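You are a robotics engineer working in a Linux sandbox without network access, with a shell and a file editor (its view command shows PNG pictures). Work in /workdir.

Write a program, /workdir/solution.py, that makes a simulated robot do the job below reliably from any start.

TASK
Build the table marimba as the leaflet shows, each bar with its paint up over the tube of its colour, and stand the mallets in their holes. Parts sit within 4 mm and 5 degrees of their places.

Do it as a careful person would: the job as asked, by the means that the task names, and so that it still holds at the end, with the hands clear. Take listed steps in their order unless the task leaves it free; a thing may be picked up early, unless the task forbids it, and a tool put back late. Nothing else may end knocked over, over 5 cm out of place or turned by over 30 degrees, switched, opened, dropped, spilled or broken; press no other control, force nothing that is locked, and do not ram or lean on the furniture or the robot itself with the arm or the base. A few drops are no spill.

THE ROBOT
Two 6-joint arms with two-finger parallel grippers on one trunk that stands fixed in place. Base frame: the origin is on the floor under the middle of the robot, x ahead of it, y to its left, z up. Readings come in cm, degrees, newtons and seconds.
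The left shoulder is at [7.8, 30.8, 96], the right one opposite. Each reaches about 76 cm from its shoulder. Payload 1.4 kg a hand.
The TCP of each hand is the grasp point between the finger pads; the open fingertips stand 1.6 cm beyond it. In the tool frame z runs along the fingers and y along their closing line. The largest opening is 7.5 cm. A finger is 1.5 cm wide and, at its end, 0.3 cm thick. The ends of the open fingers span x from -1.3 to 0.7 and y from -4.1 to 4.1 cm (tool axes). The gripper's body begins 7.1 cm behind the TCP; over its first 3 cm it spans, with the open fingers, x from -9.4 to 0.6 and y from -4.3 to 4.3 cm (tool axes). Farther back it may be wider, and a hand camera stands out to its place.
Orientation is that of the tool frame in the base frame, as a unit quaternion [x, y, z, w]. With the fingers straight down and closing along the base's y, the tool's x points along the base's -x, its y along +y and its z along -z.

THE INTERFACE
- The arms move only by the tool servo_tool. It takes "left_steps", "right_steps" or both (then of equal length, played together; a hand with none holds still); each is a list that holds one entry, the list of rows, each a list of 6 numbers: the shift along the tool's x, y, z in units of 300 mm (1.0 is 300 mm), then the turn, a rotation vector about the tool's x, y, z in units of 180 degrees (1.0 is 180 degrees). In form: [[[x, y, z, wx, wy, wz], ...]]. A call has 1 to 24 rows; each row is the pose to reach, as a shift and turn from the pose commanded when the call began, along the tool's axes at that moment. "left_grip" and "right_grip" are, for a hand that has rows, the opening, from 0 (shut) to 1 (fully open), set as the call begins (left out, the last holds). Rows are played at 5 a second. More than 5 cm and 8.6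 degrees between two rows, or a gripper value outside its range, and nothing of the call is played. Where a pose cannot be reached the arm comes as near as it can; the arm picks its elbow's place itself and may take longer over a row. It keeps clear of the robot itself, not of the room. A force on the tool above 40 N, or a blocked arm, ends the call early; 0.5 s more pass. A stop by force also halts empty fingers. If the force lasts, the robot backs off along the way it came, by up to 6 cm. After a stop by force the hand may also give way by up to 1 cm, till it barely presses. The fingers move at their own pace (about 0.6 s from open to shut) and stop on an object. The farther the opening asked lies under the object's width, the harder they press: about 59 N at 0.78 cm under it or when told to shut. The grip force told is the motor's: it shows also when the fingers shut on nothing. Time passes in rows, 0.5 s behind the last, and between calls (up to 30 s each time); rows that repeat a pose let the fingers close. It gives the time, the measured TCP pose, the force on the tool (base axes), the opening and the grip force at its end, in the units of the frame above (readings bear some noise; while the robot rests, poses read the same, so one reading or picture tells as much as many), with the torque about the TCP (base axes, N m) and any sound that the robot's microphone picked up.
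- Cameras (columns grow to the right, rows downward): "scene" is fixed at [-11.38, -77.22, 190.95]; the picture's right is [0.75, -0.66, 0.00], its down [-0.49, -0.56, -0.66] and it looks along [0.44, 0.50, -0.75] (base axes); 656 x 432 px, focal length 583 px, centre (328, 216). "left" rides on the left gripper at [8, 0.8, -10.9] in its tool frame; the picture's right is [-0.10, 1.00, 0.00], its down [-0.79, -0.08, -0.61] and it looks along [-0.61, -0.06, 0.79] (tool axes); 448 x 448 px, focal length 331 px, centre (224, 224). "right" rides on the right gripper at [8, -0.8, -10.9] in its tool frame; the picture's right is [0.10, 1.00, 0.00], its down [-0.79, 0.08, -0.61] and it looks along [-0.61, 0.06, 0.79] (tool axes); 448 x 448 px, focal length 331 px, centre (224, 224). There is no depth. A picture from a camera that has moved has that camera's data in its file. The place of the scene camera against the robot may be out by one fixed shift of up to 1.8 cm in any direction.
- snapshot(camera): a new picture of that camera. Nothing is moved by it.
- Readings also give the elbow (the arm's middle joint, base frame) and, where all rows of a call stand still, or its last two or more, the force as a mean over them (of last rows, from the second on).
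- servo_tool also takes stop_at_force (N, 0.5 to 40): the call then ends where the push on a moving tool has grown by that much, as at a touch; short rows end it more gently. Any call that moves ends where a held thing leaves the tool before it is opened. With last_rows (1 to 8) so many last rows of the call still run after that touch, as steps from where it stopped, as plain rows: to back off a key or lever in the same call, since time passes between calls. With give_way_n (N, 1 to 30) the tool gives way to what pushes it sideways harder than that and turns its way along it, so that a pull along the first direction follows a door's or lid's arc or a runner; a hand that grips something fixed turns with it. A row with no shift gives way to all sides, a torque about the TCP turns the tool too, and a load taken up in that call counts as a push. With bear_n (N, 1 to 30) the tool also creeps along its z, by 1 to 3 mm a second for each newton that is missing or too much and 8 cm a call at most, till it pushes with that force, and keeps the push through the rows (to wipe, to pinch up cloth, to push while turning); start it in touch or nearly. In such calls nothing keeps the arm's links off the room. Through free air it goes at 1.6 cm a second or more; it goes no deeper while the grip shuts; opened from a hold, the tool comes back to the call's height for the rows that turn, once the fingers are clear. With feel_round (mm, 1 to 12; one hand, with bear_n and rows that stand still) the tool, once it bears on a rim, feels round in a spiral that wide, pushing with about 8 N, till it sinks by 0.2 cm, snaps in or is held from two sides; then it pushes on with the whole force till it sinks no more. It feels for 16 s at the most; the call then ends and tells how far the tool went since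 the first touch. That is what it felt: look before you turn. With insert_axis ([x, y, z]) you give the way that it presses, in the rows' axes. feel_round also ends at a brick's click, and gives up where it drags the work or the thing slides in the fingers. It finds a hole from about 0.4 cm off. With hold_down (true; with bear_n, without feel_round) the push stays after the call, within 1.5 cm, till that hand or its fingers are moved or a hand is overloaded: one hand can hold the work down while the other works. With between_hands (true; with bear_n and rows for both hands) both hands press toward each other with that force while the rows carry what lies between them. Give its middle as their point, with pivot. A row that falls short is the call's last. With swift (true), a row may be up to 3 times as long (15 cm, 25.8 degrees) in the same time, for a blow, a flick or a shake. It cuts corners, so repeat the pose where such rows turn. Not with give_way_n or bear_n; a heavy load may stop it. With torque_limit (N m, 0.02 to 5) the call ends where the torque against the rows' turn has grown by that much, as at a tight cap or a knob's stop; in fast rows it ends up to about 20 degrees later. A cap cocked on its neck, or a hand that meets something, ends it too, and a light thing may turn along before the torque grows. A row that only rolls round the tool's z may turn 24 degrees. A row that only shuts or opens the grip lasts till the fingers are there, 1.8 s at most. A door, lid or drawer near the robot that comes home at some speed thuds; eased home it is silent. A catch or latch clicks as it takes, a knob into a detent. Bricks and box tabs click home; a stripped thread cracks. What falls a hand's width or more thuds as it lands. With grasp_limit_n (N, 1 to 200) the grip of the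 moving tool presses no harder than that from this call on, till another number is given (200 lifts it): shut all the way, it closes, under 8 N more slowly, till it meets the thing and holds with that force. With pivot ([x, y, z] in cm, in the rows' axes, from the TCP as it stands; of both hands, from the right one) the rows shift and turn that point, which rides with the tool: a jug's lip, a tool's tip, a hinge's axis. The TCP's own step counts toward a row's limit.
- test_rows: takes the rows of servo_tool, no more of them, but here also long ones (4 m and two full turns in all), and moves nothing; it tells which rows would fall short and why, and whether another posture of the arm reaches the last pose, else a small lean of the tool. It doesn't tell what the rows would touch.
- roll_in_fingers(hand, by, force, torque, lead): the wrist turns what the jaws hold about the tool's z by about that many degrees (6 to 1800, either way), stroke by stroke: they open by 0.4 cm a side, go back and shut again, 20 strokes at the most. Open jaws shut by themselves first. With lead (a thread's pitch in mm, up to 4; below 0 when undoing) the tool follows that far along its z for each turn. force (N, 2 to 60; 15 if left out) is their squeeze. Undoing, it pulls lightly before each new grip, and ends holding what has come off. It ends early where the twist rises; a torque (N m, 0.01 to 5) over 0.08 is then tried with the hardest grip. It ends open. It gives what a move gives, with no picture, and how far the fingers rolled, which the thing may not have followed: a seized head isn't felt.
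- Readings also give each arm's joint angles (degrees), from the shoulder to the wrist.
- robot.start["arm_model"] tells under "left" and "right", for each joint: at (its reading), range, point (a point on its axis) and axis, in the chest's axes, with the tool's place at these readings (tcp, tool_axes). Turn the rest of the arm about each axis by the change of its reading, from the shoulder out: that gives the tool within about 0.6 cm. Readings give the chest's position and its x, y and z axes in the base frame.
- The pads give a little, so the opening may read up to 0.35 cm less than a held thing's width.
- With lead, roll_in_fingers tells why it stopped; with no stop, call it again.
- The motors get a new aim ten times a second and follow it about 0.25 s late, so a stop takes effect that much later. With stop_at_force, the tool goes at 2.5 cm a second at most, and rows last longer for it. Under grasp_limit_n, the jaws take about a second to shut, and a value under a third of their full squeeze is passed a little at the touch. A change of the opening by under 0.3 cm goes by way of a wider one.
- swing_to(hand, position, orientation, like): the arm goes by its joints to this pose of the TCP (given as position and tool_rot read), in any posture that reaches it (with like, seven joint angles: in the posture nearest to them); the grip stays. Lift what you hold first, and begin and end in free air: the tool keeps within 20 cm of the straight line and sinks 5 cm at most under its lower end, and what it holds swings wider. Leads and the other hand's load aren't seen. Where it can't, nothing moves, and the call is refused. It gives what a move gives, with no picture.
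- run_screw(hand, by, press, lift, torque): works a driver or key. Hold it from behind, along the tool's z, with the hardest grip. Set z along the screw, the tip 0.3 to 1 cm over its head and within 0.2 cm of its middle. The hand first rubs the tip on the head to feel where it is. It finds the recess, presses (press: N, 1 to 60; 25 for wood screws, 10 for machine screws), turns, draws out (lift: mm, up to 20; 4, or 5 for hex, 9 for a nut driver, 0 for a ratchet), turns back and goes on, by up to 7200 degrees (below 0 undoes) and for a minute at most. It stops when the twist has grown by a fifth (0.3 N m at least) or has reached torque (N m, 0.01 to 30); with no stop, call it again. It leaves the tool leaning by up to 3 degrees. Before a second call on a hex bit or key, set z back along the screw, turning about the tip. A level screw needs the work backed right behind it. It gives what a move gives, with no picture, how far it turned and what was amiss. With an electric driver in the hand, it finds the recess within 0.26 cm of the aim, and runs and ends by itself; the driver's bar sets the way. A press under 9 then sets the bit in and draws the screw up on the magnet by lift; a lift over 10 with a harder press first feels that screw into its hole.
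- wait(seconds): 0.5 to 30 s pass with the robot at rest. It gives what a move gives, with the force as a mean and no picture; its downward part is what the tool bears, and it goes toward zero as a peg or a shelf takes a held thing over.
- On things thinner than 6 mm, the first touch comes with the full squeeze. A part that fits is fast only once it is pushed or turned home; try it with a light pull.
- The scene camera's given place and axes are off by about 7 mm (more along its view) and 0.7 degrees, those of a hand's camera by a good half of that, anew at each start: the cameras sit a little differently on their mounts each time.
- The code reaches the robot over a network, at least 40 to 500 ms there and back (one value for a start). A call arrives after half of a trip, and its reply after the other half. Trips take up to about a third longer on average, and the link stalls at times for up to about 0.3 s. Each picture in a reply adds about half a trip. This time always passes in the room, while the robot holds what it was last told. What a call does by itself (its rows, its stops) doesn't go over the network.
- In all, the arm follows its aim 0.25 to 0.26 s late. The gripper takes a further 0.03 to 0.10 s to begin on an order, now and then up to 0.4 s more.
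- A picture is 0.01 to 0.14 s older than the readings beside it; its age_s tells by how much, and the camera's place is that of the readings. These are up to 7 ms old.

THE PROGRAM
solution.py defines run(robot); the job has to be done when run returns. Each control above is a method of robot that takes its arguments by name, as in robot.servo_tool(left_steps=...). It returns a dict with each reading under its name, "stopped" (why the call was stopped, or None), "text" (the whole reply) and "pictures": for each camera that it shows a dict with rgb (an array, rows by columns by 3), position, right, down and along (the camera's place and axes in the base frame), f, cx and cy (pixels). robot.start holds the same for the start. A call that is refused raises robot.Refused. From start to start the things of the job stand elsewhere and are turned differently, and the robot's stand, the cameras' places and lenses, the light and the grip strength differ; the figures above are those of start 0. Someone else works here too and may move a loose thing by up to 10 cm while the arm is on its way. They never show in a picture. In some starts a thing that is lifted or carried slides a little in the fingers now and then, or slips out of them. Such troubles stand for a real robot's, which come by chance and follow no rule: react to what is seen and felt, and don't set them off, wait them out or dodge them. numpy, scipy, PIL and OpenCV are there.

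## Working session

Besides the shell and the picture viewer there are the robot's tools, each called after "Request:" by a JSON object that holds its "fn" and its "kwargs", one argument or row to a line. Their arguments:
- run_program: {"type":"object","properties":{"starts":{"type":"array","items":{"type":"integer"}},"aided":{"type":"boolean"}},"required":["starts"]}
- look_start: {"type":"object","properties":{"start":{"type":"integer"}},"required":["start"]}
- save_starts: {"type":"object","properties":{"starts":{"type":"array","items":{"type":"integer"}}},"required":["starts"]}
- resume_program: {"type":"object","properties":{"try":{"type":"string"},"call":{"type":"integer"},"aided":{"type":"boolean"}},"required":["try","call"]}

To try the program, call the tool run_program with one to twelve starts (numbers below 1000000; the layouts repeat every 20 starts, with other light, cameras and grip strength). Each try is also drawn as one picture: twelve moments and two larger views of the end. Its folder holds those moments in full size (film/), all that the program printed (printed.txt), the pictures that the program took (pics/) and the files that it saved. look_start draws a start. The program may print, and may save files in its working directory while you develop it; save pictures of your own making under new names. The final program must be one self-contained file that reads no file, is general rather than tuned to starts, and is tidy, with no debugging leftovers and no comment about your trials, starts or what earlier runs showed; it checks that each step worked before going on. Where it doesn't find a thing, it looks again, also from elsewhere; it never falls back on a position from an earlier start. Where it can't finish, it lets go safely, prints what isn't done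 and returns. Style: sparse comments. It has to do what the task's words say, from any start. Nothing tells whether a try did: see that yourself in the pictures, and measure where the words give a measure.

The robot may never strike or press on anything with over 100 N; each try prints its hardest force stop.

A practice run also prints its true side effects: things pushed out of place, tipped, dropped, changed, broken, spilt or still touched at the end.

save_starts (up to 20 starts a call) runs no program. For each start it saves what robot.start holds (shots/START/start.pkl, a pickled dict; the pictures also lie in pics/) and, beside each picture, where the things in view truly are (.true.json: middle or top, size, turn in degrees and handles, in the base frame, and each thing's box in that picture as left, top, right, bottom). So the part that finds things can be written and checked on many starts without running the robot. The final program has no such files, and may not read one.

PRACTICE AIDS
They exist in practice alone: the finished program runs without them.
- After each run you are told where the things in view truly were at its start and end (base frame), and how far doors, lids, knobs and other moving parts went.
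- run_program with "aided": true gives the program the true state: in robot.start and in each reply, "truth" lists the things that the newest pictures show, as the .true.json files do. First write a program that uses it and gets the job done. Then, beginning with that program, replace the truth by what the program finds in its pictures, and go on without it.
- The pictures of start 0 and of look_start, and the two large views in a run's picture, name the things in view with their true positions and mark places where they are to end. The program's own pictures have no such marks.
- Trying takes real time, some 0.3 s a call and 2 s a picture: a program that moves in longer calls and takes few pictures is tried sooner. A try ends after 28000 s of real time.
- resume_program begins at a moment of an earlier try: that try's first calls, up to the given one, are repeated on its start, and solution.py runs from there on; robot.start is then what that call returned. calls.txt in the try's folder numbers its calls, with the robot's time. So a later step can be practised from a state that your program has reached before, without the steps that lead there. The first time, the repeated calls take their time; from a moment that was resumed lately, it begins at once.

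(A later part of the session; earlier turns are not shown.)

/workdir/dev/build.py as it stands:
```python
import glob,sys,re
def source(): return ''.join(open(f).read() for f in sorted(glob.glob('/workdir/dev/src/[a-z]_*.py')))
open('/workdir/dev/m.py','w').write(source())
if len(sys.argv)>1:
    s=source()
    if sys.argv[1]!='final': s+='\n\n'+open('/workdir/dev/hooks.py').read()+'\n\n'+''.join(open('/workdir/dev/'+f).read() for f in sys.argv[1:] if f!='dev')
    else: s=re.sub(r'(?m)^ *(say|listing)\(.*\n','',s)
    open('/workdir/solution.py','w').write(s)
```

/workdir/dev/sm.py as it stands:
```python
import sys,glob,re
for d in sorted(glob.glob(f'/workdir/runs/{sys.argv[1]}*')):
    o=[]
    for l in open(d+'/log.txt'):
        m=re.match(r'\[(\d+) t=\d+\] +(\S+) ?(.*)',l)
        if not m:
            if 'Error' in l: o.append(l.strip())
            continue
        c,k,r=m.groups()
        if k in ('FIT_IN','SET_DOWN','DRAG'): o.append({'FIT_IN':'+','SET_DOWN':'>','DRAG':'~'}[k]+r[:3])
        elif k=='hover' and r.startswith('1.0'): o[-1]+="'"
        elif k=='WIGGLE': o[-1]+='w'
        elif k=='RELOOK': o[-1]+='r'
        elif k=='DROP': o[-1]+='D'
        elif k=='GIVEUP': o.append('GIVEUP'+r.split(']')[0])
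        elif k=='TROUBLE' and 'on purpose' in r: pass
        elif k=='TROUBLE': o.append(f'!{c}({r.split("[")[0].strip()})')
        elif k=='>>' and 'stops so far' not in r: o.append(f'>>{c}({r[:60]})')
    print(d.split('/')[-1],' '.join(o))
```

```bash
sleep 575; cat /tmp/fz1.txt /tmp/fz2.txt | cut -c1-230
```

```text
033_start170 216s ok +yel >pur !pur  ~red +red ~gre +gre >whi ~blu >blu ~ora >ora +ora +whi +pur >blu +blu >tea !tea  >tea +tea !tea  >tea +tea +mal +mal
033_start167 179s ok +yel >pur ~red >red +red >whi ~blu >blu ~ora ~ora >ora +ora ~gre ~gre ~gre +gre +whi +pur +tea >blu +blu +mal +mal
033_start165 219s ok +yel !yel  +yel >pur ~red +red >whi ~blu >blu ~ora >ora +ora ~gre +gre +whi +pur ~blu +blu >tea +tea +mal +mal
033_start158 194s ok +yel >pur ~red +red >whi ~blu >blu ~ora >ora +ora ~gre +gre +whi +blu +pur !pur  +tea >pur +pur +mal +mal
033_start157 223s ok +yel >pur ~red +red ~gre +gre >tea ~whi >whi ~blu >blu ~ora >ora +ora +whi +blu +tea >pur !pur  >pur +pur +mal +mal
033_start156 211s ok >yel +yel >pur ~red ~red >red +red >whi ~blu >blu ~ora >ora +ora !ora  +ora ~gre +gre +whi +blu +tea +pur +mal +mal
028_start124 213s ok +yel >pur ~red +red >whi ~blu >blu ~ora >ora +ora ~gre +gre +whi !whi  +whi +blu >pur +pur >tea +tea +mal +mal
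028_start125 169s ok +yel >pur ~red +red >whi ~blu >blu ~ora >ora +ora ~gre +gre +whi +blu +pur >tea +tea +mal +mal
028_start126 166s ok +yel !yel  +yel >pur ~red +red ~gre +gre >whi !whi  >whi !whi  >whi ~blu >blu ~ora >ora +ora +whi +blu +tea +pur +mal +mal
028_start129 270s ok +yel >pur ~red +red ~gre +gre >whi ~blu >blu ~ora >tea >blu ~ora >ora +ora +whi +blu >pur +pur !pur  +pur >tea +tea +mal +mal
028_start130 202s ok +yel !yel  >yel !yel  +yel !yel  +yel >pur !pur  ~red +red ~gre +gre >whi !whi  >whi ~blu ~blu >blu ~ora >ora +ora +whi !whi  +whi +pur !pur  +pur >blu +blu >tea +tea +mal +mal
028_start133 205s ok >yel +yel >pur ~red +red >whi ~blu >blu ~ora >ora +ora ~gre ~gre ~gre >gre +gre +pur +whi +tea +blu +mal +mal
```

```bash
cd /workdir/dev; pkill -f fk3.py; cat /tmp/fz1.txt /tmp/fz2.txt | cut -c1-40 | grep -vc " ok "; mkdir -p bak/src_034; cp src/*.py bak/src_034/; python build.py dev
```

```text
0
```

Request:
{"fn": "run_program", "kwargs": {
  "starts": [174,195,160,161,163,166,169,172,173,179,177,194]
}}

```text
start 174: the program ran to its end; ended at 2300 s after 1039 calls; force stops 0; side effects: none; picture: runs/034_start174/film.png
truly, at the start (base frame, cm): marimba frame middle [66.0, -1.8, 80.5], turned -104.0 degrees; pin rail middle [43.5, 0.3, 76.2], turned -89.0 degrees; marimba mallet middle [37.6, 15.7, 76.6], turned 1.0 degrees; pin rail middle [50.1, 1.7, 76.2], turned -91.0 degrees; marimba mallet middle [37.1, -5.6, 76.6], turned 4.0 degrees; red-rimmed bamboo tube middle [44.0, 36.4, 78.2], turned -90.0 degrees; red-tipped marimba bar middle [65.0, 36.5, 74.9], turned 0.0 degrees; orange-rimmed bamboo tube middle [44.3, 25.3, 77.8], turned -90.0 degrees; orange-tipped marimba bar middle [73.6, -35.9, 74.9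], turned -12.0 degrees; yellow-rimmed bamboo tube middle [44.0, -38.4, 77.4], turned -90.0 degrees; yellow-tipped marimba bar middle [50.8, 36.4, 74.9], turned 5.0 degrees; green-rimmed bamboo tube middle [41.7, 47.0, 77.2], turned -105.0 degrees; green-tipped marimba bar middle [77.4, 36.3, 74.9], turned 5.0 degrees; teal-rimmed bamboo tube middle [40.8, -25.4, 76.9], turned -75.0 degrees; teal-tipped marimba bar middle [49.8, -33.9, 74.9], turned 1.0 degrees; blue-rimmed bamboo tube middle [38.4, 34.3, 76.6], turned -96.0 degrees
truly, at the end (base frame, cm): marimba frame middle [63.1, -0.9, 80.5], turned -96.0 degrees; pin rail middle [67.5, -1.3, 87.4], turned -98.0 degrees; marimba mallet middle [61.2, -20.8, 90.9], turned -142.0 degrees; pin rail middle [58.6, -0.5, 87.4], turned -93.0 degrees; marimba mallet middle [65.0, 18.9, 90.9], turned -50.0 degrees; red-tipped marimba bar middle [64.5, 14.5, 88.0], turned -95.0 degrees; orange-rimmed bamboo tube middle [64.2, 10.0, 81.7], turned -146.0 degrees; orange-tipped marimba bar middle [64.1, 10.0, 88.0], turned -95.0 degrees; yellow-rimmed bamboo tube middle [63.7, 5.6, 82.1], turned -41.0 degrees; yellow-tipped marimba bar middle [64.1, 3.5, 88.9], turned 86.0 degrees; green-rimmed bamboo tube middle [63.3, 1.2, 82.3], turned -159.0 degrees; green-tipped marimba bar middle [63.4, 1.2, 88.0], turned -94.0 degrees; teal-tipped marimba bar middle [62.8, -3.2, 88.0], turned 84.0 degrees; blue-tipped marimba bar middle [62.4, -7.4, 88.0], turned 85.0 degrees; purple-tipped marimba bar middle [62.0, -12.0, 88.0], turned 84.0 degrees; white-rimmed bamboo tube middle [61.6, -16.2, 83.2], turned -64.0 degrees
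Stopped: no way to mount the yellow bar
Not in place: yellow bar, green bar

start 195: the program ran to its end; ended at 1270 s after 722 calls; force stops 0; side effects: none; picture: runs/034_start195/film.png
truly, at the start (base frame, cm): marimba frame middle [66.4, 0.2, 80.5], turned -85.0 degrees; pin rail middle [44.4, -0.8, 76.2], turned -86.0 degrees; marimba mallet middle [38.0, 12.4, 76.6], turned 0.0 degrees; pin rail middle [52.3, -3.6, 76.2], turned -92.0 degrees; marimba mallet middle [38.4, -17.7, 76.6], turned -1.0 degrees; red-rimmed bamboo tube middle [44.0, 36.4, 78.2], turned -90.0 degrees; red-tipped marimba bar middle [64.0, 34.7, 74.9], turned -6.0 degrees; orange-rimmed bamboo tube middle [44.0, 25.2, 77.8], turned -90.0 degrees; orange-tipped marimba bar middle [73.9, -33.3, 74.9], turned -27.0 degrees; yellow-rimmed bamboo tube middle [43.9, -38.2, 77.4], turned -90.0 degrees; yellow-tipped marimba bar middle [50.4, 33.8, 74.9], turned 6.0 degrees; green-rimmed bamboo tube middle [47.9, 48.1, 77.2], turned -117.0 degrees; green-tipped marimba bar middle [72.7, 32.8, 74.9], turned 2.0 degrees; teal-rimmed bamboo tube middle [45.4, -26.6, 76.9], turned -92.0 degrees; teal-tipped marimba bar middle [50.8, -39.6, 74.9], turned 6.0 degrees; blue-rimmed bamboo tube middle [37.6, 29.4, 76.6], turned -94.0 degrees
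truly, at the end (base frame, cm): marimba frame middle [66.4, 0.2, 80.5], turned -85.0 degrees; pin rail middle [70.8, 0.7, 87.4], turned -88.0 degrees; marimba mallet middle [64.6, 20.1, 90.9], turned 170.0 degrees; pin rail middle [61.9, -0.2, 87.4], turned -82.0 degrees; marimba mallet middle [68.3, -19.7, 90.9], turned 21.0 degrees; red-rimmed bamboo tube middle [65.0, 15.6, 81.3], turned -101.0 degrees; red-tipped marimba bar middle [64.9, 15.7, 88.0], turned -84.0 degrees; orange-rimmed bamboo tube middle [65.4, 11.2, 81.7], turned -129.0 degrees; orange-tipped marimba bar middle [65.5, 11.2, 88.0], turned -85.0 degrees; yellow-rimmed bamboo tube middle [65.8, 6.8, 82.1], turned -35.0 degrees; yellow-tipped marimba bar middle [65.9, 6.7, 88.0], turned 95.0 degrees; green-tipped marimba bar middle [66.1, 2.5, 88.0], turned 95.0 degrees; teal-tipped marimba bar middle [66.6, -1.8, 88.0], turned 96.0 degrees; blue-tipped marimba bar middle [66.9, -6.4, 88.0], turned 95.0 degrees; purple-tipped marimba bar middle [67.5, -10.8, 88.0], turned -84.0 degrees; white-rimmed bamboo tube middle [67.8, -15.1, 83.2], turned -76.0 degrees
The marimba is built.

start 160: the program ran to its end; ended at 1439 s after 750 calls; force stops 0; side effects: none; picture: runs/034_start160/film.png
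truly, at the start (base frame, cm): marimba frame middle [63.3, -0.7, 80.5], turned -99.0 degrees; pin rail middle [44.7, -1.2, 76.2], turned -94.0 degrees; marimba mallet middle [38.4, 13.9, 76.6], turned -3.0 degrees; pin rail middle [49.2, -1.0, 76.2], turned -90.0 degrees; marimba mallet middle [37.8, -10.4, 76.6], turned -5.0 degrees; red-rimmed bamboo tube middle [45.0, 32.7, 78.2], turned -89.0 degrees; red-tipped marimba bar middle [64.4, 35.8, 74.9], turned 2.0 degrees; orange-rimmed bamboo tube middle [44.0, 25.2, 77.8], turned -90.0 degrees; orange-tipped marimba bar middle [72.7, -38.0, 74.9], turned 9.0 degrees; yellow-rimmed bamboo tube middle [44.0, -38.4, 77.4], turned -90.0 degrees; yellow-tipped marimba bar middle [50.6, 35.3, 74.9], turned 1.0 degrees; green-rimmed bamboo tube middle [42.5, 48.1, 77.2], turned -69.0 degrees; green-tipped marimba bar middle [72.1, 34.0, 74.9], turned -10.0 degrees; teal-rimmed bamboo tube middle [38.6, -26.9, 76.9], turned -80.0 degrees; teal-tipped marimba bar middle [50.4, -34.3, 74.9], turned 3.0 degrees; blue-rimmed bamboo tube middle [39.2, 30.8, 76.6], turned -90.0 degrees
truly, at the end (base frame, cm): marimba frame middle [63.3, -0.7, 80.5], turned -99.0 degrees; pin rail middle [67.7, -1.4, 87.4], turned -102.0 degrees; marimba mallet middle [66.6, 19.0, 90.9], turned 175.0 degrees; pin rail middle [58.8, 0.0, 87.4], turned -97.0 degrees; marimba mallet middle [59.8, -20.5, 90.9], turned 22.0 degrees; red-tipped marimba bar middle [65.7, 14.6, 88.0], turned -99.0 degrees; orange-rimmed bamboo tube middle [65.0, 10.1, 81.7], turned -105.0 degrees; orange-tipped marimba bar middle [65.1, 10.1, 88.0], turned -99.0 degrees; yellow-rimmed bamboo tube middle [64.3, 5.8, 82.1], turned -53.0 degrees; yellow-tipped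 marimba bar middle [64.3, 5.8, 88.0], turned -101.0 degrees; green-rimmed bamboo tube middle [63.6, 1.5, 82.3], turned -125.0 degrees; green-tipped marimba bar middle [63.6, 1.5, 88.0], turned 80.0 degrees; teal-tipped marimba bar middle [62.8, -2.9, 88.0], turned 81.0 degrees; blue-tipped marimba bar middle [62.3, -7.1, 88.0], turned 81.0 degrees; purple-tipped marimba bar middle [61.5, -11.5, 88.0], turned -100.0 degrees; white-rimmed bamboo tube middle [60.8, -15.9, 83.2], turned -84.0 degrees
The marimba is built.

start 161: the program ran to its end; ended at 1391 s after 790 calls; force stops 0; side effects: none; picture: runs/034_start161/film.png
truly, at the start (base frame, cm): marimba frame middle [63.2, -1.2, 80.5], turned -84.0 degrees; pin rail middle [44.9, -0.9, 76.2], turned -93.0 degrees; marimba mallet middle [39.0, 10.3, 76.6], turned 0.0 degrees; pin rail middle [49.4, -3.6, 76.2], turned -91.0 degrees; marimba mallet middle [37.5, -11.9, 76.6], turned 4.0 degrees; red-rimmed bamboo tube middle [44.0, 36.4, 78.2], turned -90.0 degrees; red-tipped marimba bar middle [63.1, 33.6, 74.9], turned 1.0 degrees; orange-rimmed bamboo tube middle [43.3, 24.9, 77.8], turned -71.0 degrees; orange-tipped marimba bar middle [74.9, -36.2, 74.9], turned 16.0 degrees; yellow-rimmed bamboo tube middle [44.0, -38.4, 77.4], turned -90.0 degrees; yellow-tipped marimba bar middle [50.8, 34.8, 74.9], turned -6.0 degrees; green-rimmed bamboo tube middle [49.7, 50.6, 77.2], turned -109.0 degrees; green-tipped marimba bar middle [68.9, 33.6, 74.9], turned -2.0 degrees; teal-rimmed bamboo tube middle [43.1, -26.6, 76.9], turned -72.0 degrees; teal-tipped marimba bar middle [49.5, -39.2, 74.9], turned -1.0 degrees; blue-rimmed bamboo tube middle [36.8, 30.0, 76.6], turned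 -96.0 degrees
truly, at the end (base frame, cm): marimba frame middle [63.2, -1.2, 80.5], turned -84.0 degrees; pin rail middle [67.6, -0.8, 87.4], turned -87.0 degrees; marimba mallet middle [61.2, 18.6, 90.9], turned -179.0 degrees; pin rail middle [58.7, -1.7, 87.4], turned -82.0 degrees; marimba mallet middle [65.1, -21.1, 90.9], turned 30.0 degrees; red-rimmed bamboo tube middle [61.6, 14.1, 81.3], turned -121.0 degrees; red-tipped marimba bar middle [61.5, 14.1, 88.0], turned 96.0 degrees; orange-rimmed bamboo tube middle [62.1, 9.7, 81.7], turned -110.0 degrees; orange-tipped marimba bar middle [62.2, 9.6, 88.0], turned 96.0 degrees; yellow-tipped marimba bar middle [62.4, 5.4, 88.0], turned -85.0 degrees; green-tipped marimba bar middle [62.9, 1.0, 88.0], turned 95.0 degrees; teal-tipped marimba bar middle [63.2, -3.6, 88.0], turned 96.0 degrees; blue-tipped marimba bar middle [63.9, -7.9, 88.0], turned 95.0 degrees; purple-tipped marimba bar middle [64.1, -12.3, 88.0], turned -84.0 degrees; white-rimmed bamboo tube middle [64.6, -16.6, 83.2], turned -63.0 degrees; white-tipped marimba bar middle [64.6, -16.7, 88.0], turned -84.0 degrees
The marimba is built.

start 163: the program ran to its end; ended at 1359 s after 811 calls; force stops 0; side effects: none; picture: runs/034_start163/film.png
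truly, at the start (base frame, cm): marimba frame middle [62.8, 0.8, 80.5], turned -100.0 degrees; pin rail middle [44.2, -2.0, 76.2], turned -93.0 degrees; marimba mallet middle [38.2, 10.2, 76.6], turned -6.0 degrees; pin rail middle [49.2, -1.0, 76.2], turned -90.0 degrees; marimba mallet middle [38.7, -13.1, 76.6], turned -3.0 degrees; red-rimmed bamboo tube middle [45.4, 35.5, 78.2], turned -83.0 degrees; red-tipped marimba bar middle [62.8, 35.0, 74.9], turned 0.0 degrees; orange-rimmed bamboo tube middle [42.1, 24.3, 77.8], turned -85.0 degrees; orange-tipped marimba bar middle [74.7, -37.9, 74.9], turned 22.0 degrees; yellow-rimmed bamboo tube middle [41.0, -38.4, 77.4], turned -94.0 degrees; yellow-tipped marimba bar middle [51.8, 37.2, 74.9], turned 2.0 degrees; green-rimmed bamboo tube middle [45.0, 45.9, 77.2], turned -73.0 degrees; green-tipped marimba bar middle [74.3, 32.3, 74.9], turned -34.0 degrees; teal-rimmed bamboo tube middle [42.7, -27.3, 76.9], turned -88.0 degrees; teal-tipped marimba bar middle [49.8, -40.4, 74.9], turned 0.0 degrees; blue-rimmed bamboo tube middle [37.9, 34.2, 76.6], turned -104.0 degrees
truly, at the end (base frame, cm): marimba frame middle [62.8, 0.8, 80.5], turned -100.0 degrees; pin rail middle [67.2, 0.1, 87.4], turned -103.0 degrees; marimba mallet middle [66.2, 20.4, 90.9], turned 175.0 degrees; pin rail middle [58.3, 1.5, 87.4], turned -97.0 degrees; marimba mallet middle [59.4, -18.9, 90.9], turned 32.0 degrees; red-tipped marimba bar middle [65.2, 15.9, 88.0], turned 80.0 degrees; orange-rimmed bamboo tube middle [64.7, 11.6, 81.7], turned -101.0 degrees; orange-tipped marimba bar middle [64.5, 11.6, 88.0], turned -100.0 degrees; yellow-rimmed bamboo tube middle [63.9, 7.3, 82.1], turned -46.0 degrees; yellow-tipped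 marimba bar middle [63.8, 7.4, 88.0], turned -99.0 degrees; green-rimmed bamboo tube middle [63.2, 3.0, 82.3], turned -123.0 degrees; green-tipped marimba bar middle [63.1, 3.1, 88.0], turned -99.0 degrees; teal-rimmed bamboo tube middle [62.5, -1.4, 82.6], turned -58.0 degrees; teal-tipped marimba bar middle [62.4, -1.4, 88.0], turned 81.0 degrees; blue-tipped marimba bar middle [61.8, -5.6, 88.0], turned 81.0 degrees; purple-tipped marimba bar middle [60.8, -10.0, 88.0], turned 81.0 degrees
The marimba is built.

start 166: the program ran to its end; ended at 1409 s after 769 calls; force stops 0; side effects: none; picture: runs/034_start166/film.png
truly, at the start (base frame, cm): marimba frame middle [61.5, -2.1, 80.5], turned -87.0 degrees; pin rail middle [43.1, -0.7, 76.2], turned -90.0 degrees; marimba mallet middle [38.6, 11.7, 76.6], turned -2.0 degrees; pin rail middle [49.1, 1.2, 76.2], turned -91.0 degrees; marimba mallet middle [37.8, -13.7, 76.6], turned 7.0 degrees; red-rimmed bamboo tube middle [44.0, 36.4, 78.2], turned -90.0 degrees; red-tipped marimba bar middle [63.3, 34.8, 74.9], turned 2.0 degrees; orange-rimmed bamboo tube middle [42.0, 25.3, 77.8], turned -90.0 degrees; orange-tipped marimba bar middle [71.5, -35.8, 74.9], turned 2.0 degrees; yellow-rimmed bamboo tube middle [44.0, -38.4, 77.4], turned -90.0 degrees; yellow-tipped marimba bar middle [51.0, 36.2, 74.9], turned -4.0 degrees; green-rimmed bamboo tube middle [42.3, 45.4, 77.2], turned -71.0 degrees; green-tipped marimba bar middle [69.4, 32.1, 74.9], turned 0.0 degrees; teal-rimmed bamboo tube middle [44.0, -27.2, 76.9], turned -90.0 degrees; teal-tipped marimba bar middle [50.7, -35.2, 74.9], turned 8.0 degrees; blue-rimmed bamboo tube middle [43.0, 30.8, 76.6], turned -87.0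 degrees
truly, at the end (base frame, cm): marimba frame middle [61.5, -2.1, 80.5], turned -87.0 degrees; pin rail middle [66.0, -1.8, 87.4], turned -90.0 degrees; marimba mallet middle [60.2, 18.0, 90.9], turned 170.0 degrees; pin rail middle [57.0, -2.4, 87.4], turned -84.0 degrees; marimba mallet middle [62.6, -22.1, 90.9], turned 27.0 degrees; red-rimmed bamboo tube middle [60.7, 13.2, 81.3], turned -115.0 degrees; red-tipped marimba bar middle [60.6, 13.4, 88.0], turned 93.0 degrees; orange-rimmed bamboo tube middle [60.9, 8.9, 81.7], turned -143.0 degrees; orange-tipped marimba bar middle [60.9, 8.8, 88.0], turned -87.0 degrees; yellow-tipped marimba bar middle [61.2, 4.4, 88.0], turned -87.0 degrees; green-tipped marimba bar middle [61.3, 0.2, 88.0], turned 93.0 degrees; teal-tipped marimba bar middle [61.5, -4.3, 88.0], turned 94.0 degrees; blue-tipped marimba bar middle [61.9, -8.6, 88.0], turned 93.0 degrees; purple-tipped marimba bar middle [62.1, -13.0, 88.0], turned 93.0 degrees; white-tipped marimba bar middle [62.2, -17.6, 88.0], turned -87.0 degrees; mallet rest middle [37.7, -13.8, 75.5], turned -82.0 degrees
The marimba is built.

start 169: the program ran to its end; ended at 1706 s after 905 calls; force stops 0; side effects: none; picture: runs/034_start169/film.png
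truly, at the start (base frame, cm): marimba frame middle [63.4, 0.3, 80.5], turned -93.0 degrees; pin rail middle [44.4, -0.5, 76.2], turned -88.0 degrees; marimba mallet middle [38.1, 16.0, 76.6], turned 4.0 degrees; pin rail middle [51.2, -2.5, 76.2], turned -91.0 degrees; marimba mallet middle [37.2, -17.6, 76.6], turned 0.0 degrees; red-rimmed bamboo tube middle [44.8, 40.2, 78.2], turned -94.0 degrees; red-tipped marimba bar middle [63.1, 37.0, 74.9], turned -1.0 degrees; orange-rimmed bamboo tube middle [44.2, 24.8, 77.8], turned -100.0 degrees; orange-tipped marimba bar middle [77.5, -32.2, 74.9], turned 27.0 degrees; yellow-rimmed bamboo tube middle [44.1, -38.3, 77.4], turned -93.0 degrees; yellow-tipped marimba bar middle [51.3, 35.9, 74.9], turned 5.0 degrees; green-rimmed bamboo tube middle [43.2, 48.7, 77.2], turned -76.0 degrees; green-tipped marimba bar middle [71.1, 33.2, 74.9], turned -2.0 degrees; teal-rimmed bamboo tube middle [45.7, -27.1, 76.9], turned -93.0 degrees; teal-tipped marimba bar middle [50.2, -38.9, 74.9], turned -1.0 degrees; blue-rimmed bamboo tube middle [37.7, 32.1, 76.6], turned -69.0 degrees
truly, at the end (base frame, cm): marimba frame middle [63.3, 0.3, 80.5], turned -93.0 degrees; pin rail middle [67.8, 0.0, 87.4], turned -96.0 degrees; marimba mallet middle [64.5, 20.3, 90.9], turned 173.0 degrees; pin rail middle [58.9, 0.5, 87.4], turned -91.0 degrees; marimba mallet middle [62.2, -19.7, 90.9], turned 21.0 degrees; red-rimmed bamboo tube middle [64.2, 15.7, 81.3], turned -125.0 degrees; red-tipped marimba bar middle [64.3, 15.7, 88.0], turned -93.0 degrees; orange-rimmed bamboo tube middle [64.0, 11.3, 81.7], turned -150.0 degrees; orange-tipped marimba bar middle [63.9, 11.3, 88.0], turned -94.0 degrees; yellow-rimmed bamboo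 tube middle [63.7, 6.9, 82.1], turned -46.0 degrees; yellow-tipped marimba bar middle [63.8, 6.7, 88.0], turned -93.0 degrees; green-tipped marimba bar middle [63.4, 2.6, 88.0], turned 86.0 degrees; teal-tipped marimba bar middle [63.2, -2.0, 88.0], turned 86.0 degrees; blue-tipped marimba bar middle [62.8, -6.4, 88.0], turned 87.0 degrees; purple-tipped marimba bar middle [62.6, -10.8, 88.0], turned 87.0 degrees; white-tipped marimba bar middle [62.3, -15.2, 88.0], turned -93.0 degrees
The marimba is built.

start 172: the program ran to its end; ended at 1600 s after 788 calls; force stops 0; side effects: none; picture: runs/034_start172/film.png
truly, at the start (base frame, cm): marimba frame middle [63.3, -3.6, 80.5], turned -97.0 degrees; pin rail middle [44.3, -0.7, 76.2], turned -92.0 degrees; marimba mallet middle [39.2, 11.5, 76.6], turned -2.0 degrees; pin rail middle [50.6, 2.0, 76.2], turned -89.0 degrees; marimba mallet middle [39.4, -11.6, 76.6], turned 2.0 degrees; red-rimmed bamboo tube middle [45.0, 32.8, 78.2], turned -97.0 degrees; red-tipped marimba bar middle [63.9, 35.9, 74.9], turned 0.0 degrees; orange-rimmed bamboo tube middle [41.5, 24.8, 77.8], turned -91.0 degrees; orange-tipped marimba bar middle [76.2, -36.2, 74.9], turned -10.0 degrees; yellow-rimmed bamboo tube middle [44.0, -38.4, 77.4], turned -90.0 degrees; yellow-tipped marimba bar middle [50.5, 34.6, 74.9], turned 0.0 degrees; green-rimmed bamboo tube middle [38.5, 44.4, 77.2], turned -79.0 degrees; green-tipped marimba bar middle [72.2, 36.5, 74.9], turned 4.0 degrees; teal-rimmed bamboo tube middle [46.7, -26.2, 76.9], turned -105.0 degrees; teal-tipped marimba bar middle [51.1, -39.0, 74.9], turned -8.0 degrees; blue-rimmed bamboo tube middle [38.4, 35.4, 76.6], turned -86.0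 degrees
truly, at the end (base frame, cm): marimba frame middle [63.2, -3.6, 80.5], turned -97.0 degrees; pin rail middle [67.6, -4.1, 87.4], turned -100.0 degrees; marimba mallet middle [65.9, 16.4, 90.9], turned -179.0 degrees; pin rail middle [58.8, -3.1, 87.4], turned -94.0 degrees; marimba mallet middle [60.8, -23.5, 90.9], turned 23.0 degrees; red-rimmed bamboo tube middle [65.1, 11.7, 81.3], turned -144.0 degrees; red-tipped marimba bar middle [65.0, 11.7, 88.0], turned -96.0 degrees; orange-rimmed bamboo tube middle [64.6, 7.3, 81.7], turned -104.0 degrees; orange-tipped marimba bar middle [64.5, 7.3, 88.0], turned 83.0 degrees; yellow-rimmed bamboo tube middle [64.0, 3.0, 82.1], turned -41.0 degrees; yellow-tipped marimba bar middle [64.1, 2.9, 88.0], turned -97.0 degrees; green-tipped marimba bar middle [63.4, -1.3, 88.0], turned -96.0 degrees; teal-tipped marimba bar middle [62.8, -5.7, 88.0], turned -97.0 degrees; blue-tipped marimba bar middle [62.3, -10.0, 88.0], turned 83.0 degrees; purple-tipped marimba bar middle [61.8, -14.6, 88.0], turned -97.0 degrees; white-rimmed bamboo tube middle [61.4, -18.9, 83.2], turned -77.0 degrees
The marimba is built.

start 173: the program ran to its end; ended at 1619 s after 870 calls; force stops 0; side effects: none; picture: runs/034_start173/film.png
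truly, at the start (base frame, cm): marimba frame middle [65.1, -1.1, 80.5], turned -73.0 degrees; pin rail middle [44.9, -1.2, 76.2], turned -89.0 degrees; marimba mallet middle [38.5, 16.8, 76.6], turned 1.0 degrees; pin rail middle [49.2, -1.0, 76.2], turned -90.0 degrees; marimba mallet middle [37.9, -13.5, 76.6], turned 2.0 degrees; red-rimmed bamboo tube middle [45.2, 39.6, 78.2], turned -91.0 degrees; red-tipped marimba bar middle [63.6, 34.8, 74.9], turned 2.0 degrees; orange-rimmed bamboo tube middle [44.7, 26.9, 77.8], turned -87.0 degrees; orange-tipped marimba bar middle [70.5, -35.1, 74.9], turned -4.0 degrees; yellow-rimmed bamboo tube middle [44.0, -38.4, 77.4], turned -90.0 degrees; yellow-tipped marimba bar middle [51.2, 35.0, 74.9], turned -1.0 degrees; green-rimmed bamboo tube middle [40.3, 47.4, 77.2], turned -81.0 degrees; green-tipped marimba bar middle [78.8, 32.1, 74.9], turned 12.0 degrees; teal-rimmed bamboo tube middle [39.7, -26.5, 76.9], turned -88.0 degrees; teal-tipped marimba bar middle [50.5, -38.9, 74.9], turned -1.0 degrees; blue-rimmed bamboo tube middle [44.8, 33.0, 76.6], turned -114.0 degrees
truly, at the end (base frame, cm): marimba frame middle [64.0, -1.6, 80.5], turned -76.0 degrees; pin rail middle [68.3, -0.6, 87.4], turned -79.0 degrees; marimba mallet middle [59.2, 17.7, 90.9], turned 176.0 degrees; pin rail middle [59.6, -2.7, 87.4], turned -73.0 degrees; marimba mallet middle [68.8, -20.8, 90.9], turned 39.0 degrees; red-rimmed bamboo tube middle [60.2, 13.3, 81.3], turned -119.0 degrees; red-tipped marimba bar middle [60.3, 13.4, 88.0], turned 104.0 degrees; orange-rimmed bamboo tube middle [61.3, 9.1, 81.7], turned -119.0 degrees; orange-tipped marimba bar middle [61.2, 9.0, 88.0], turned -76.0 degrees; yellow-tipped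 marimba bar middle [62.3, 4.6, 88.0], turned 104.0 degrees; green-tipped marimba bar middle [63.4, 0.4, 88.0], turned 104.0 degrees; teal-tipped marimba bar middle [64.6, -3.7, 88.0], turned 104.0 degrees; blue-tipped marimba bar middle [65.5, -8.0, 88.0], turned -76.0 degrees; purple-tipped marimba bar middle [66.6, -12.3, 88.0], turned -75.0 degrees; white-rimmed bamboo tube middle [67.7, -16.6, 83.2], turned -18.0 degrees; white-tipped marimba bar middle [67.6, -16.6, 88.0], turned 104.0 degrees
The marimba is built.

start 179: the program ran to its end; ended at 1443 s after 774 calls; force stops 0; side effects: none; picture: runs/034_start179/film.png
truly, at the start (base frame, cm): marimba frame middle [61.2, 0.8, 80.5], turned -85.0 degrees; pin rail middle [44.6, -2.0, 76.2], turned -91.0 degrees; marimba mallet middle [37.3, 14.6, 76.6], turned -7.0 degrees; pin rail middle [49.2, -1.0, 76.2], turned -90.0 degrees; marimba mallet middle [38.6, -9.4, 76.6], turned 9.0 degrees; red-rimmed bamboo tube middle [42.2, 36.4, 78.2], turned -93.0 degrees; red-tipped marimba bar middle [64.3, 35.5, 74.9], turned 6.0 degrees; orange-rimmed bamboo tube middle [44.1, 24.4, 77.8], turned -88.0 degrees; orange-tipped marimba bar middle [71.9, -39.3, 74.9], turned -7.0 degrees; yellow-rimmed bamboo tube middle [44.0, -38.4, 77.4], turned -90.0 degrees; yellow-tipped marimba bar middle [51.3, 34.8, 74.9], turned 0.0 degrees; green-rimmed bamboo tube middle [39.4, 47.2, 77.2], turned -87.0 degrees; green-tipped marimba bar middle [77.3, 26.0, 74.9], turned 15.0 degrees; teal-rimmed bamboo tube middle [39.4, -25.0, 76.9], turned -102.0 degrees; teal-tipped marimba bar middle [50.1, -39.1, 74.9], turned -2.0 degrees; blue-rimmed bamboo tube middle [38.6, 30.3, 76.6], turned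 -85.0 degrees
truly, at the end (base frame, cm): marimba frame middle [61.2, 0.8, 80.5], turned -85.0 degrees; pin rail middle [65.6, 1.2, 87.4], turned -88.0 degrees; marimba mallet middle [59.4, 20.5, 90.9], turned -170.0 degrees; pin rail middle [56.7, 0.4, 87.4], turned -83.0 degrees; marimba mallet middle [62.8, -19.2, 90.9], turned 30.0 degrees; red-rimmed bamboo tube middle [60.0, 16.2, 81.3], turned -117.0 degrees; red-tipped marimba bar middle [59.8, 16.2, 88.0], turned 95.0 degrees; orange-rimmed bamboo tube middle [60.3, 11.7, 81.7], turned -129.0 degrees; orange-tipped marimba bar middle [60.4, 11.8, 88.0], turned 93.0 degrees; yellow-tipped marimba bar middle [60.6, 7.4, 88.0], turned 94.0 degrees; green-tipped marimba bar middle [60.9, 3.1, 88.0], turned 95.0 degrees; teal-tipped marimba bar middle [61.4, -1.3, 88.0], turned 95.0 degrees; blue-tipped marimba bar middle [61.6, -5.9, 88.0], turned -85.0 degrees; purple-tipped marimba bar middle [62.0, -10.3, 88.0], turned -85.0 degrees; white-tipped marimba bar middle [62.4, -14.6, 88.0], turned -85.0 degrees; mallet rest middle [37.3, 14.7, 75.5], turned -97.0 degrees
The marimba is built.

start 177: the program ran to its end; ended at 1541 s after 783 calls; force stops 0; side effects: none; picture: runs/034_start177/film.png
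truly, at the start (base frame, cm): marimba frame middle [63.4, 1.8, 80.5], turned -83.0 degrees; pin rail middle [43.5, 3.1, 76.2], turned -91.0 degrees; marimba mallet middle [38.0, 13.7, 76.6], turned 9.0 degrees; pin rail middle [49.4, 6.3, 76.2], turned -90.0 degrees; marimba mallet middle [37.2, -7.1, 76.6], turned -5.0 degrees; red-rimmed bamboo tube middle [37.7, 29.2, 78.2], turned -117.0 degrees; red-tipped marimba bar middle [64.2, 39.1, 74.9], turned -7.0 degrees; orange-rimmed bamboo tube middle [44.0, 30.2, 77.8], turned -90.0 degrees; orange-tipped marimba bar middle [72.8, -33.4, 74.9], turned 10.0 degrees; yellow-rimmed bamboo tube middle [43.5, -33.5, 77.4], turned -88.0 degrees; yellow-tipped marimba bar middle [50.3, 39.6, 74.9], turned 1.0 degrees; green-rimmed bamboo tube middle [41.7, 48.9, 77.2], turned -65.0 degrees; green-tipped marimba bar middle [72.9, 36.8, 74.9], turned 1.0 degrees; teal-rimmed bamboo tube middle [42.5, -22.0, 76.9], turned -88.0 degrees; teal-tipped marimba bar middle [50.9, -29.7, 74.9], turned 6.0 degrees; blue-rimmed bamboo tube middle [42.2, 39.4, 76.6], turned -88.0 degrees
truly, at the end (base frame, cm): marimba frame middle [63.4, 1.8, 80.5], turned -83.0 degrees; pin rail middle [67.8, 2.3, 87.4], turned -86.0 degrees; marimba mallet middle [65.8, -18.0, 90.9], turned -88.0 degrees; pin rail middle [58.9, 1.3, 87.4], turned -80.0 degrees; marimba mallet middle [61.1, 21.6, 90.9], turned -38.0 degrees; red-rimmed bamboo tube middle [61.6, 17.1, 81.3], turned -122.0 degrees; red-tipped marimba bar middle [61.4, 17.1, 88.0], turned -83.0 degrees; orange-rimmed bamboo tube middle [62.1, 12.7, 81.7], turned -135.0 degrees; orange-tipped marimba bar middle [62.0, 12.6, 88.0], turned 97.0 degrees; yellow-tipped marimba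 bar middle [62.5, 8.3, 88.0], turned -84.0 degrees; green-tipped marimba bar middle [63.1, 3.9, 88.0], turned 97.0 degrees; teal-tipped marimba bar middle [63.6, -0.4, 88.0], turned 97.0 degrees; blue-rimmed bamboo tube middle [64.1, -4.7, 82.9], turned -137.0 degrees; blue-tipped marimba bar middle [64.1, -4.6, 88.0], turned -83.0 degrees; purple-rimmed bamboo tube middle [64.7, -9.2, 83.1], turned -22.0 degrees; purple-tipped marimba bar middle [64.7, -9.1, 88.0], turned 97.0 degrees
The marimba is built.

start 194: the program ran to its end; ended at 1388 s after 787 calls; force stops 0; side effects: none; picture: runs/034_start194/film.png
truly, at the start (base frame, cm): marimba frame middle [66.0, -1.8, 80.5], turned -104.0 degrees; pin rail middle [43.5, 0.3, 76.2], turned -89.0 degrees; marimba mallet middle [37.6, 15.7, 76.6], turned 1.0 degrees; pin rail middle [50.1, 1.7, 76.2], turned -91.0 degrees; marimba mallet middle [37.1, -5.6, 76.6], turned 4.0 degrees; red-rimmed bamboo tube middle [44.0, 36.4, 78.2], turned -90.0 degrees; red-tipped marimba bar middle [65.0, 36.5, 74.9], turned 0.0 degrees; orange-rimmed bamboo tube middle [44.3, 25.3, 77.8], turned -90.0 degrees; orange-tipped marimba bar middle [73.6, -35.9, 74.9], turned -12.0 degrees; yellow-rimmed bamboo tube middle [44.0, -38.4, 77.4], turned -90.0 degrees; yellow-tipped marimba bar middle [50.8, 36.4, 74.9], turned 5.0 degrees; green-rimmed bamboo tube middle [41.7, 47.0, 77.2], turned -105.0 degrees; green-tipped marimba bar middle [77.4, 36.3, 74.9], turned 5.0 degrees; teal-rimmed bamboo tube middle [40.8, -25.4, 76.9], turned -75.0 degrees; teal-tipped marimba bar middle [49.8, -33.9, 74.9], turned 1.0 degrees; blue-rimmed bamboo tube middle [38.4, 34.3, 76.6], turned -96.0 degrees
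truly, at the end (base frame, cm): marimba frame middle [63.0, -0.8, 80.5], turned -95.0 degrees; pin rail middle [67.4, -1.3, 87.4], turned -98.0 degrees; marimba mallet middle [61.2, -20.7, 90.9], turned -140.0 degrees; pin rail middle [58.5, -0.5, 87.4], turned -92.0 degrees; marimba mallet middle [64.8, 19.0, 90.9], turned -50.0 degrees; red-rimmed bamboo tube middle [64.3, 14.5, 81.3], turned -119.0 degrees; red-tipped marimba bar middle [64.3, 14.6, 88.0], turned -95.0 degrees; orange-rimmed bamboo tube middle [64.0, 10.1, 81.7], turned -149.0 degrees; orange-tipped marimba bar middle [63.9, 10.1, 88.0], turned 85.0 degrees; yellow-rimmed bamboo tube middle [63.5, 5.8, 82.1], turned -42.0 degrees; yellow-tipped marimba bar middle [63.5, 5.7, 88.0], turned -96.0 degrees; green-tipped marimba bar middle [63.1, 1.4, 88.0], turned -95.0 degrees; teal-tipped marimba bar middle [62.7, -3.0, 88.0], turned 85.0 degrees; blue-tipped marimba bar middle [62.4, -7.3, 88.0], turned 85.0 degrees; purple-tipped marimba bar middle [62.0, -11.8, 88.0], turned 85.0 degrees; white-rimmed bamboo tube middle [61.6, -16.2, 83.2], turned -68.0 degrees
The marimba is built.
```

```bash
cd /workdir/dev; python sm.py 034 | sed 's/>>[0-9]*(stopped in row[^)]*)[^)]*)/SLIP/g' | cut -c1-420; grep -n "yellow bar" ../runs/034_start174/log.txt | grep "DRAG\|TROUBLE\|SET_DOWN\|FIT_IN\|SEARCH\|RECOVER\|LOCATE\|RESULT\|UNSEEN\|DOWN\|WIGGLE" | cut -c1-220 | head -30
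```

```text
034_start160 +ora' +gre' +redr' +yel !95(the yellow tube is not in sight) +yel'w +whi' +pur' +tea' +blu' +rai'w +rai' +yel' >pur ~red +red' >whi SLIP !400(an arm was stopped on its way) ~blu >blu ~ora >ora +ora' ~gre +grer' +whi' +blu' +tea' >pur +pur' +malr' >mal +mal'w
034_start161 +red' +ora' +gre' +yel'w +whi' +pur' +blu' +tea' +rai'w +rai'w +yel' >pur ~red ~red +red' ~gre +grer' >tea >whi ~blu >blu ~ora ~ora >ora +ora' +whi' +blu'w' +pur' +tea' +mal'w'w' +mal'
034_start163 +ora' +gre'w +red' +yel' +whi' +pur' +tea'w +blu'w +rai' +rai'w +yel' >pur ~red +red' >whi ~blu >blu ~ora >ora +ora' ~gre +gre' +whi' +blu' +tea' >pur +pur'w +mal' +mal'w'w'w'w'w'w'w
034_start166 +red' +ora' +gre' +yel'w +whi' +pur' +tea' +blu'w +rai'w +rai'w +yel'w' >pur ~red +red' ~gre ~gre +gre'w >whi ~blu >blu ~ora >ora +ora' +whi' +blu' +tea' >pur +pur' +mal' +mal'w
034_start169 +red' +gre SLIP !58(an arm was stopped on its way) >gre +gre' +ora' +yel' +whi' +pur SLIP !200(an arm was stopped on its way) +pur'w +tea'w +blu' +rai' +rai' +yel' >pur ~red +red' ~gre +gre'w >whi ~blu >blu ~ora >tea >blu ~ora ~ora >ora +ora >>658(heard: thud) SLIP !658(an arm was stopped on its way) +ora' +whi' +blu' >pur +pur'w >tea +tea' +mal'w +mal'w
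034_start172 +ora' +gre' +red' +yel' +whi' +pur' +tea' >blu +blu' +rai'w +rai'w >yel +yel' >purr ~red +red' ~gre +gre' >whi ~blu >blu ~ora >ora +ora' +whi' +blu' +tea'w >pur +pur' +mal'rw +malr'w
034_start173 +red' +ora'w +gre'w +yel'w +pur'w +tea' +whi' >blu +blu'w +rai' +rai'w >yel +yel' >pur ~red +redr' >whi ~blu ~ora ~blu >blu ~ora +ora' ~gre ~gre ~gre ~gre >gre +gre' +pur' +whi'w +blu' +tea'w +mal' +mal'w
034_start174 +red' +gre' +ora' +yel'w +whi' +pur'w +tea' +blu' +rai'w +rai' +yel'w >pur ~red +red' >whi ~blu >blu ~ora >ora +ora !492(the orange bar is not between the fingers) +ora !511(the orange bar is not between the fingers) +ora !530(no free way for the left arm) +ora SLIP !552(an arm was stopped on its way) +ora' ~gre +gre'w'w'w'w +gre !687(the green bar is not between the fingers) !714(no way to mount the gre
034_start177 +red'w +ora'w +gre' +yel' +whi' +tea' +pur' +blu' +rai' +rai'w +yel' >pur ~red !360(the red bar is not in sight) ~red +red' ~gre +gre' >tea ~whi >whi ~blu >blu ~ora >ora +ora' +whi' +blu' +tea' >pur +pur' +mal' +mal'
034_start179 +red'w +ora'w +grer' +yel' +whi' +pur'w +tea' +blu'w +rai' +rai' >yel +yel' >pur ~red +red' >whi SLIP !415(an arm was stopped on its way) ~blu >blu ~ora >ora +ora'w ~gre ~gre +gre' +whi' +blu' +tea' >pur +pur'w +mal'w +mal'w
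034_start194 +redrr' +gre' +ora' +yel' +whi' +pur' +tea' +blu'w +rai' +rai'w +yel' >pur ~red +red' >whi ~blu >blu ~ora >ora +ora'w ~gre +gre' +whi' +blu' +tea' >pur +purr' +mal'w'w'w'w >mal +malr'w
034_start195 +red' +ora'w +gre' +yel' +whi' +blu'w +pur' +tea' +rai'w +rai'w >yel +yel' >pur ~red +red' ~gre +grer' >whi ~blu !478(the blue bar is not in sight) ~ora >ora +ora' +whi' +tea' +pur' +blu' +mal' +mal'w
404:[305 t=577] FIT_IN yellow bar at [51.2  35.98 74.14] left score 0.78 tilt 45 hold [-1.25  0.    1.72] goal [63.97  5.05 87.16] yaw -6
429:[329 t=632]   DOWN yellow bar (0.0, 0.0) [-0.13  0.08 -0.48 -0.13  0.06 -0.42] [array([ 0.5, -0.4,  0.1])]
432:[331 t=636]   WIGGLE yellow bar (0.0, 0.0) [-0.12  0.08 -1.55 -0.12  0.08 -1.4 ] [array([ 3.9, -1.8, -0.9])]
437:[335 t=642] RESULT yellow bar [-0.15  0.    0.1  -0.32  0.39 -0.06]
1165:[954 t=2055] UNSEEN yellow bar 0.6133145723238049
1166:[954 t=2055] SEARCH yellow bar
1168:[956 t=2058] LOCATE yellow bar (array([64.21,  3.41, 89.35]), 148) 5.6 (np.int64(1), np.False_)
1174:[960 t=2068] LOCATE yellow bar (array([64.3 ,  3.37, 89.29]), 144) 16.3 (np.int64(3), np.False_)
1185:[966 t=2085] TROUBLE no way to mount the yellow bar
1188:[968 t=2092] SEARCH yellow bar
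1195:[974 t=2105] LOCATE yellow bar (array([64.24,  3.39, 89.31]), 144) 15.3 (np.int64(3), np.False_)
1197:[974 t=2105] TROUBLE no way to mount the yellow bar
1200:[976 t=2114] SEARCH yellow bar
1207:[982 t=2127] LOCATE yellow bar (array([64.24,  3.38, 89.3 ]), 144) 15.5 (np.int64(3), np.False_)
1209:[982 t=2127] TROUBLE no way to mount the yellow bar
1212:[984 t=2138] SEARCH yellow bar
1219:[990 t=2150] LOCATE yellow bar (array([64.26,  3.38, 89.29]), 144) 15.8 (np.int64(3), np.False_)
1221:[990 t=2150] TROUBLE no way to mount the yellow bar
1224:[992 t=2161] SEARCH yellow bar
1231:[998 t=2174] LOCATE yellow bar (array([64.23,  3.4 , 89.31]), 144) 15.4 (np.int64(3), np.False_)
1233:[998 t=2174] TROUBLE no way to mount the yellow bar
1236:[1000 t=2184] SEARCH yellow bar
1243:[1006 t=2197] LOCATE yellow bar (array([64.24,  3.39, 89.29]), 144) 15.6 (np.int64(3), np.False_)
1245:[1006 t=2197] TROUBLE no way to mount the yellow bar
1248:[1008 t=2207] SEARCH yellow bar
1255:[1014 t=2220] LOCATE yellow bar (array([64.22,  3.4 , 89.31]), 144) 15.2 (np.int64(3), np.False_)
1257:[1014 t=2220] TROUBLE no way to mount the yellow bar
1260:[1016 t=2230] SEARCH yellow bar
1267:[1022 t=2242] LOCATE yellow bar (array([64.21,  3.4 , 89.31]), 144) 15.6 (np.int64(3), np.False_)
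1269:[1022 t=2242] TROUBLE no way to mount the yellow bar
```

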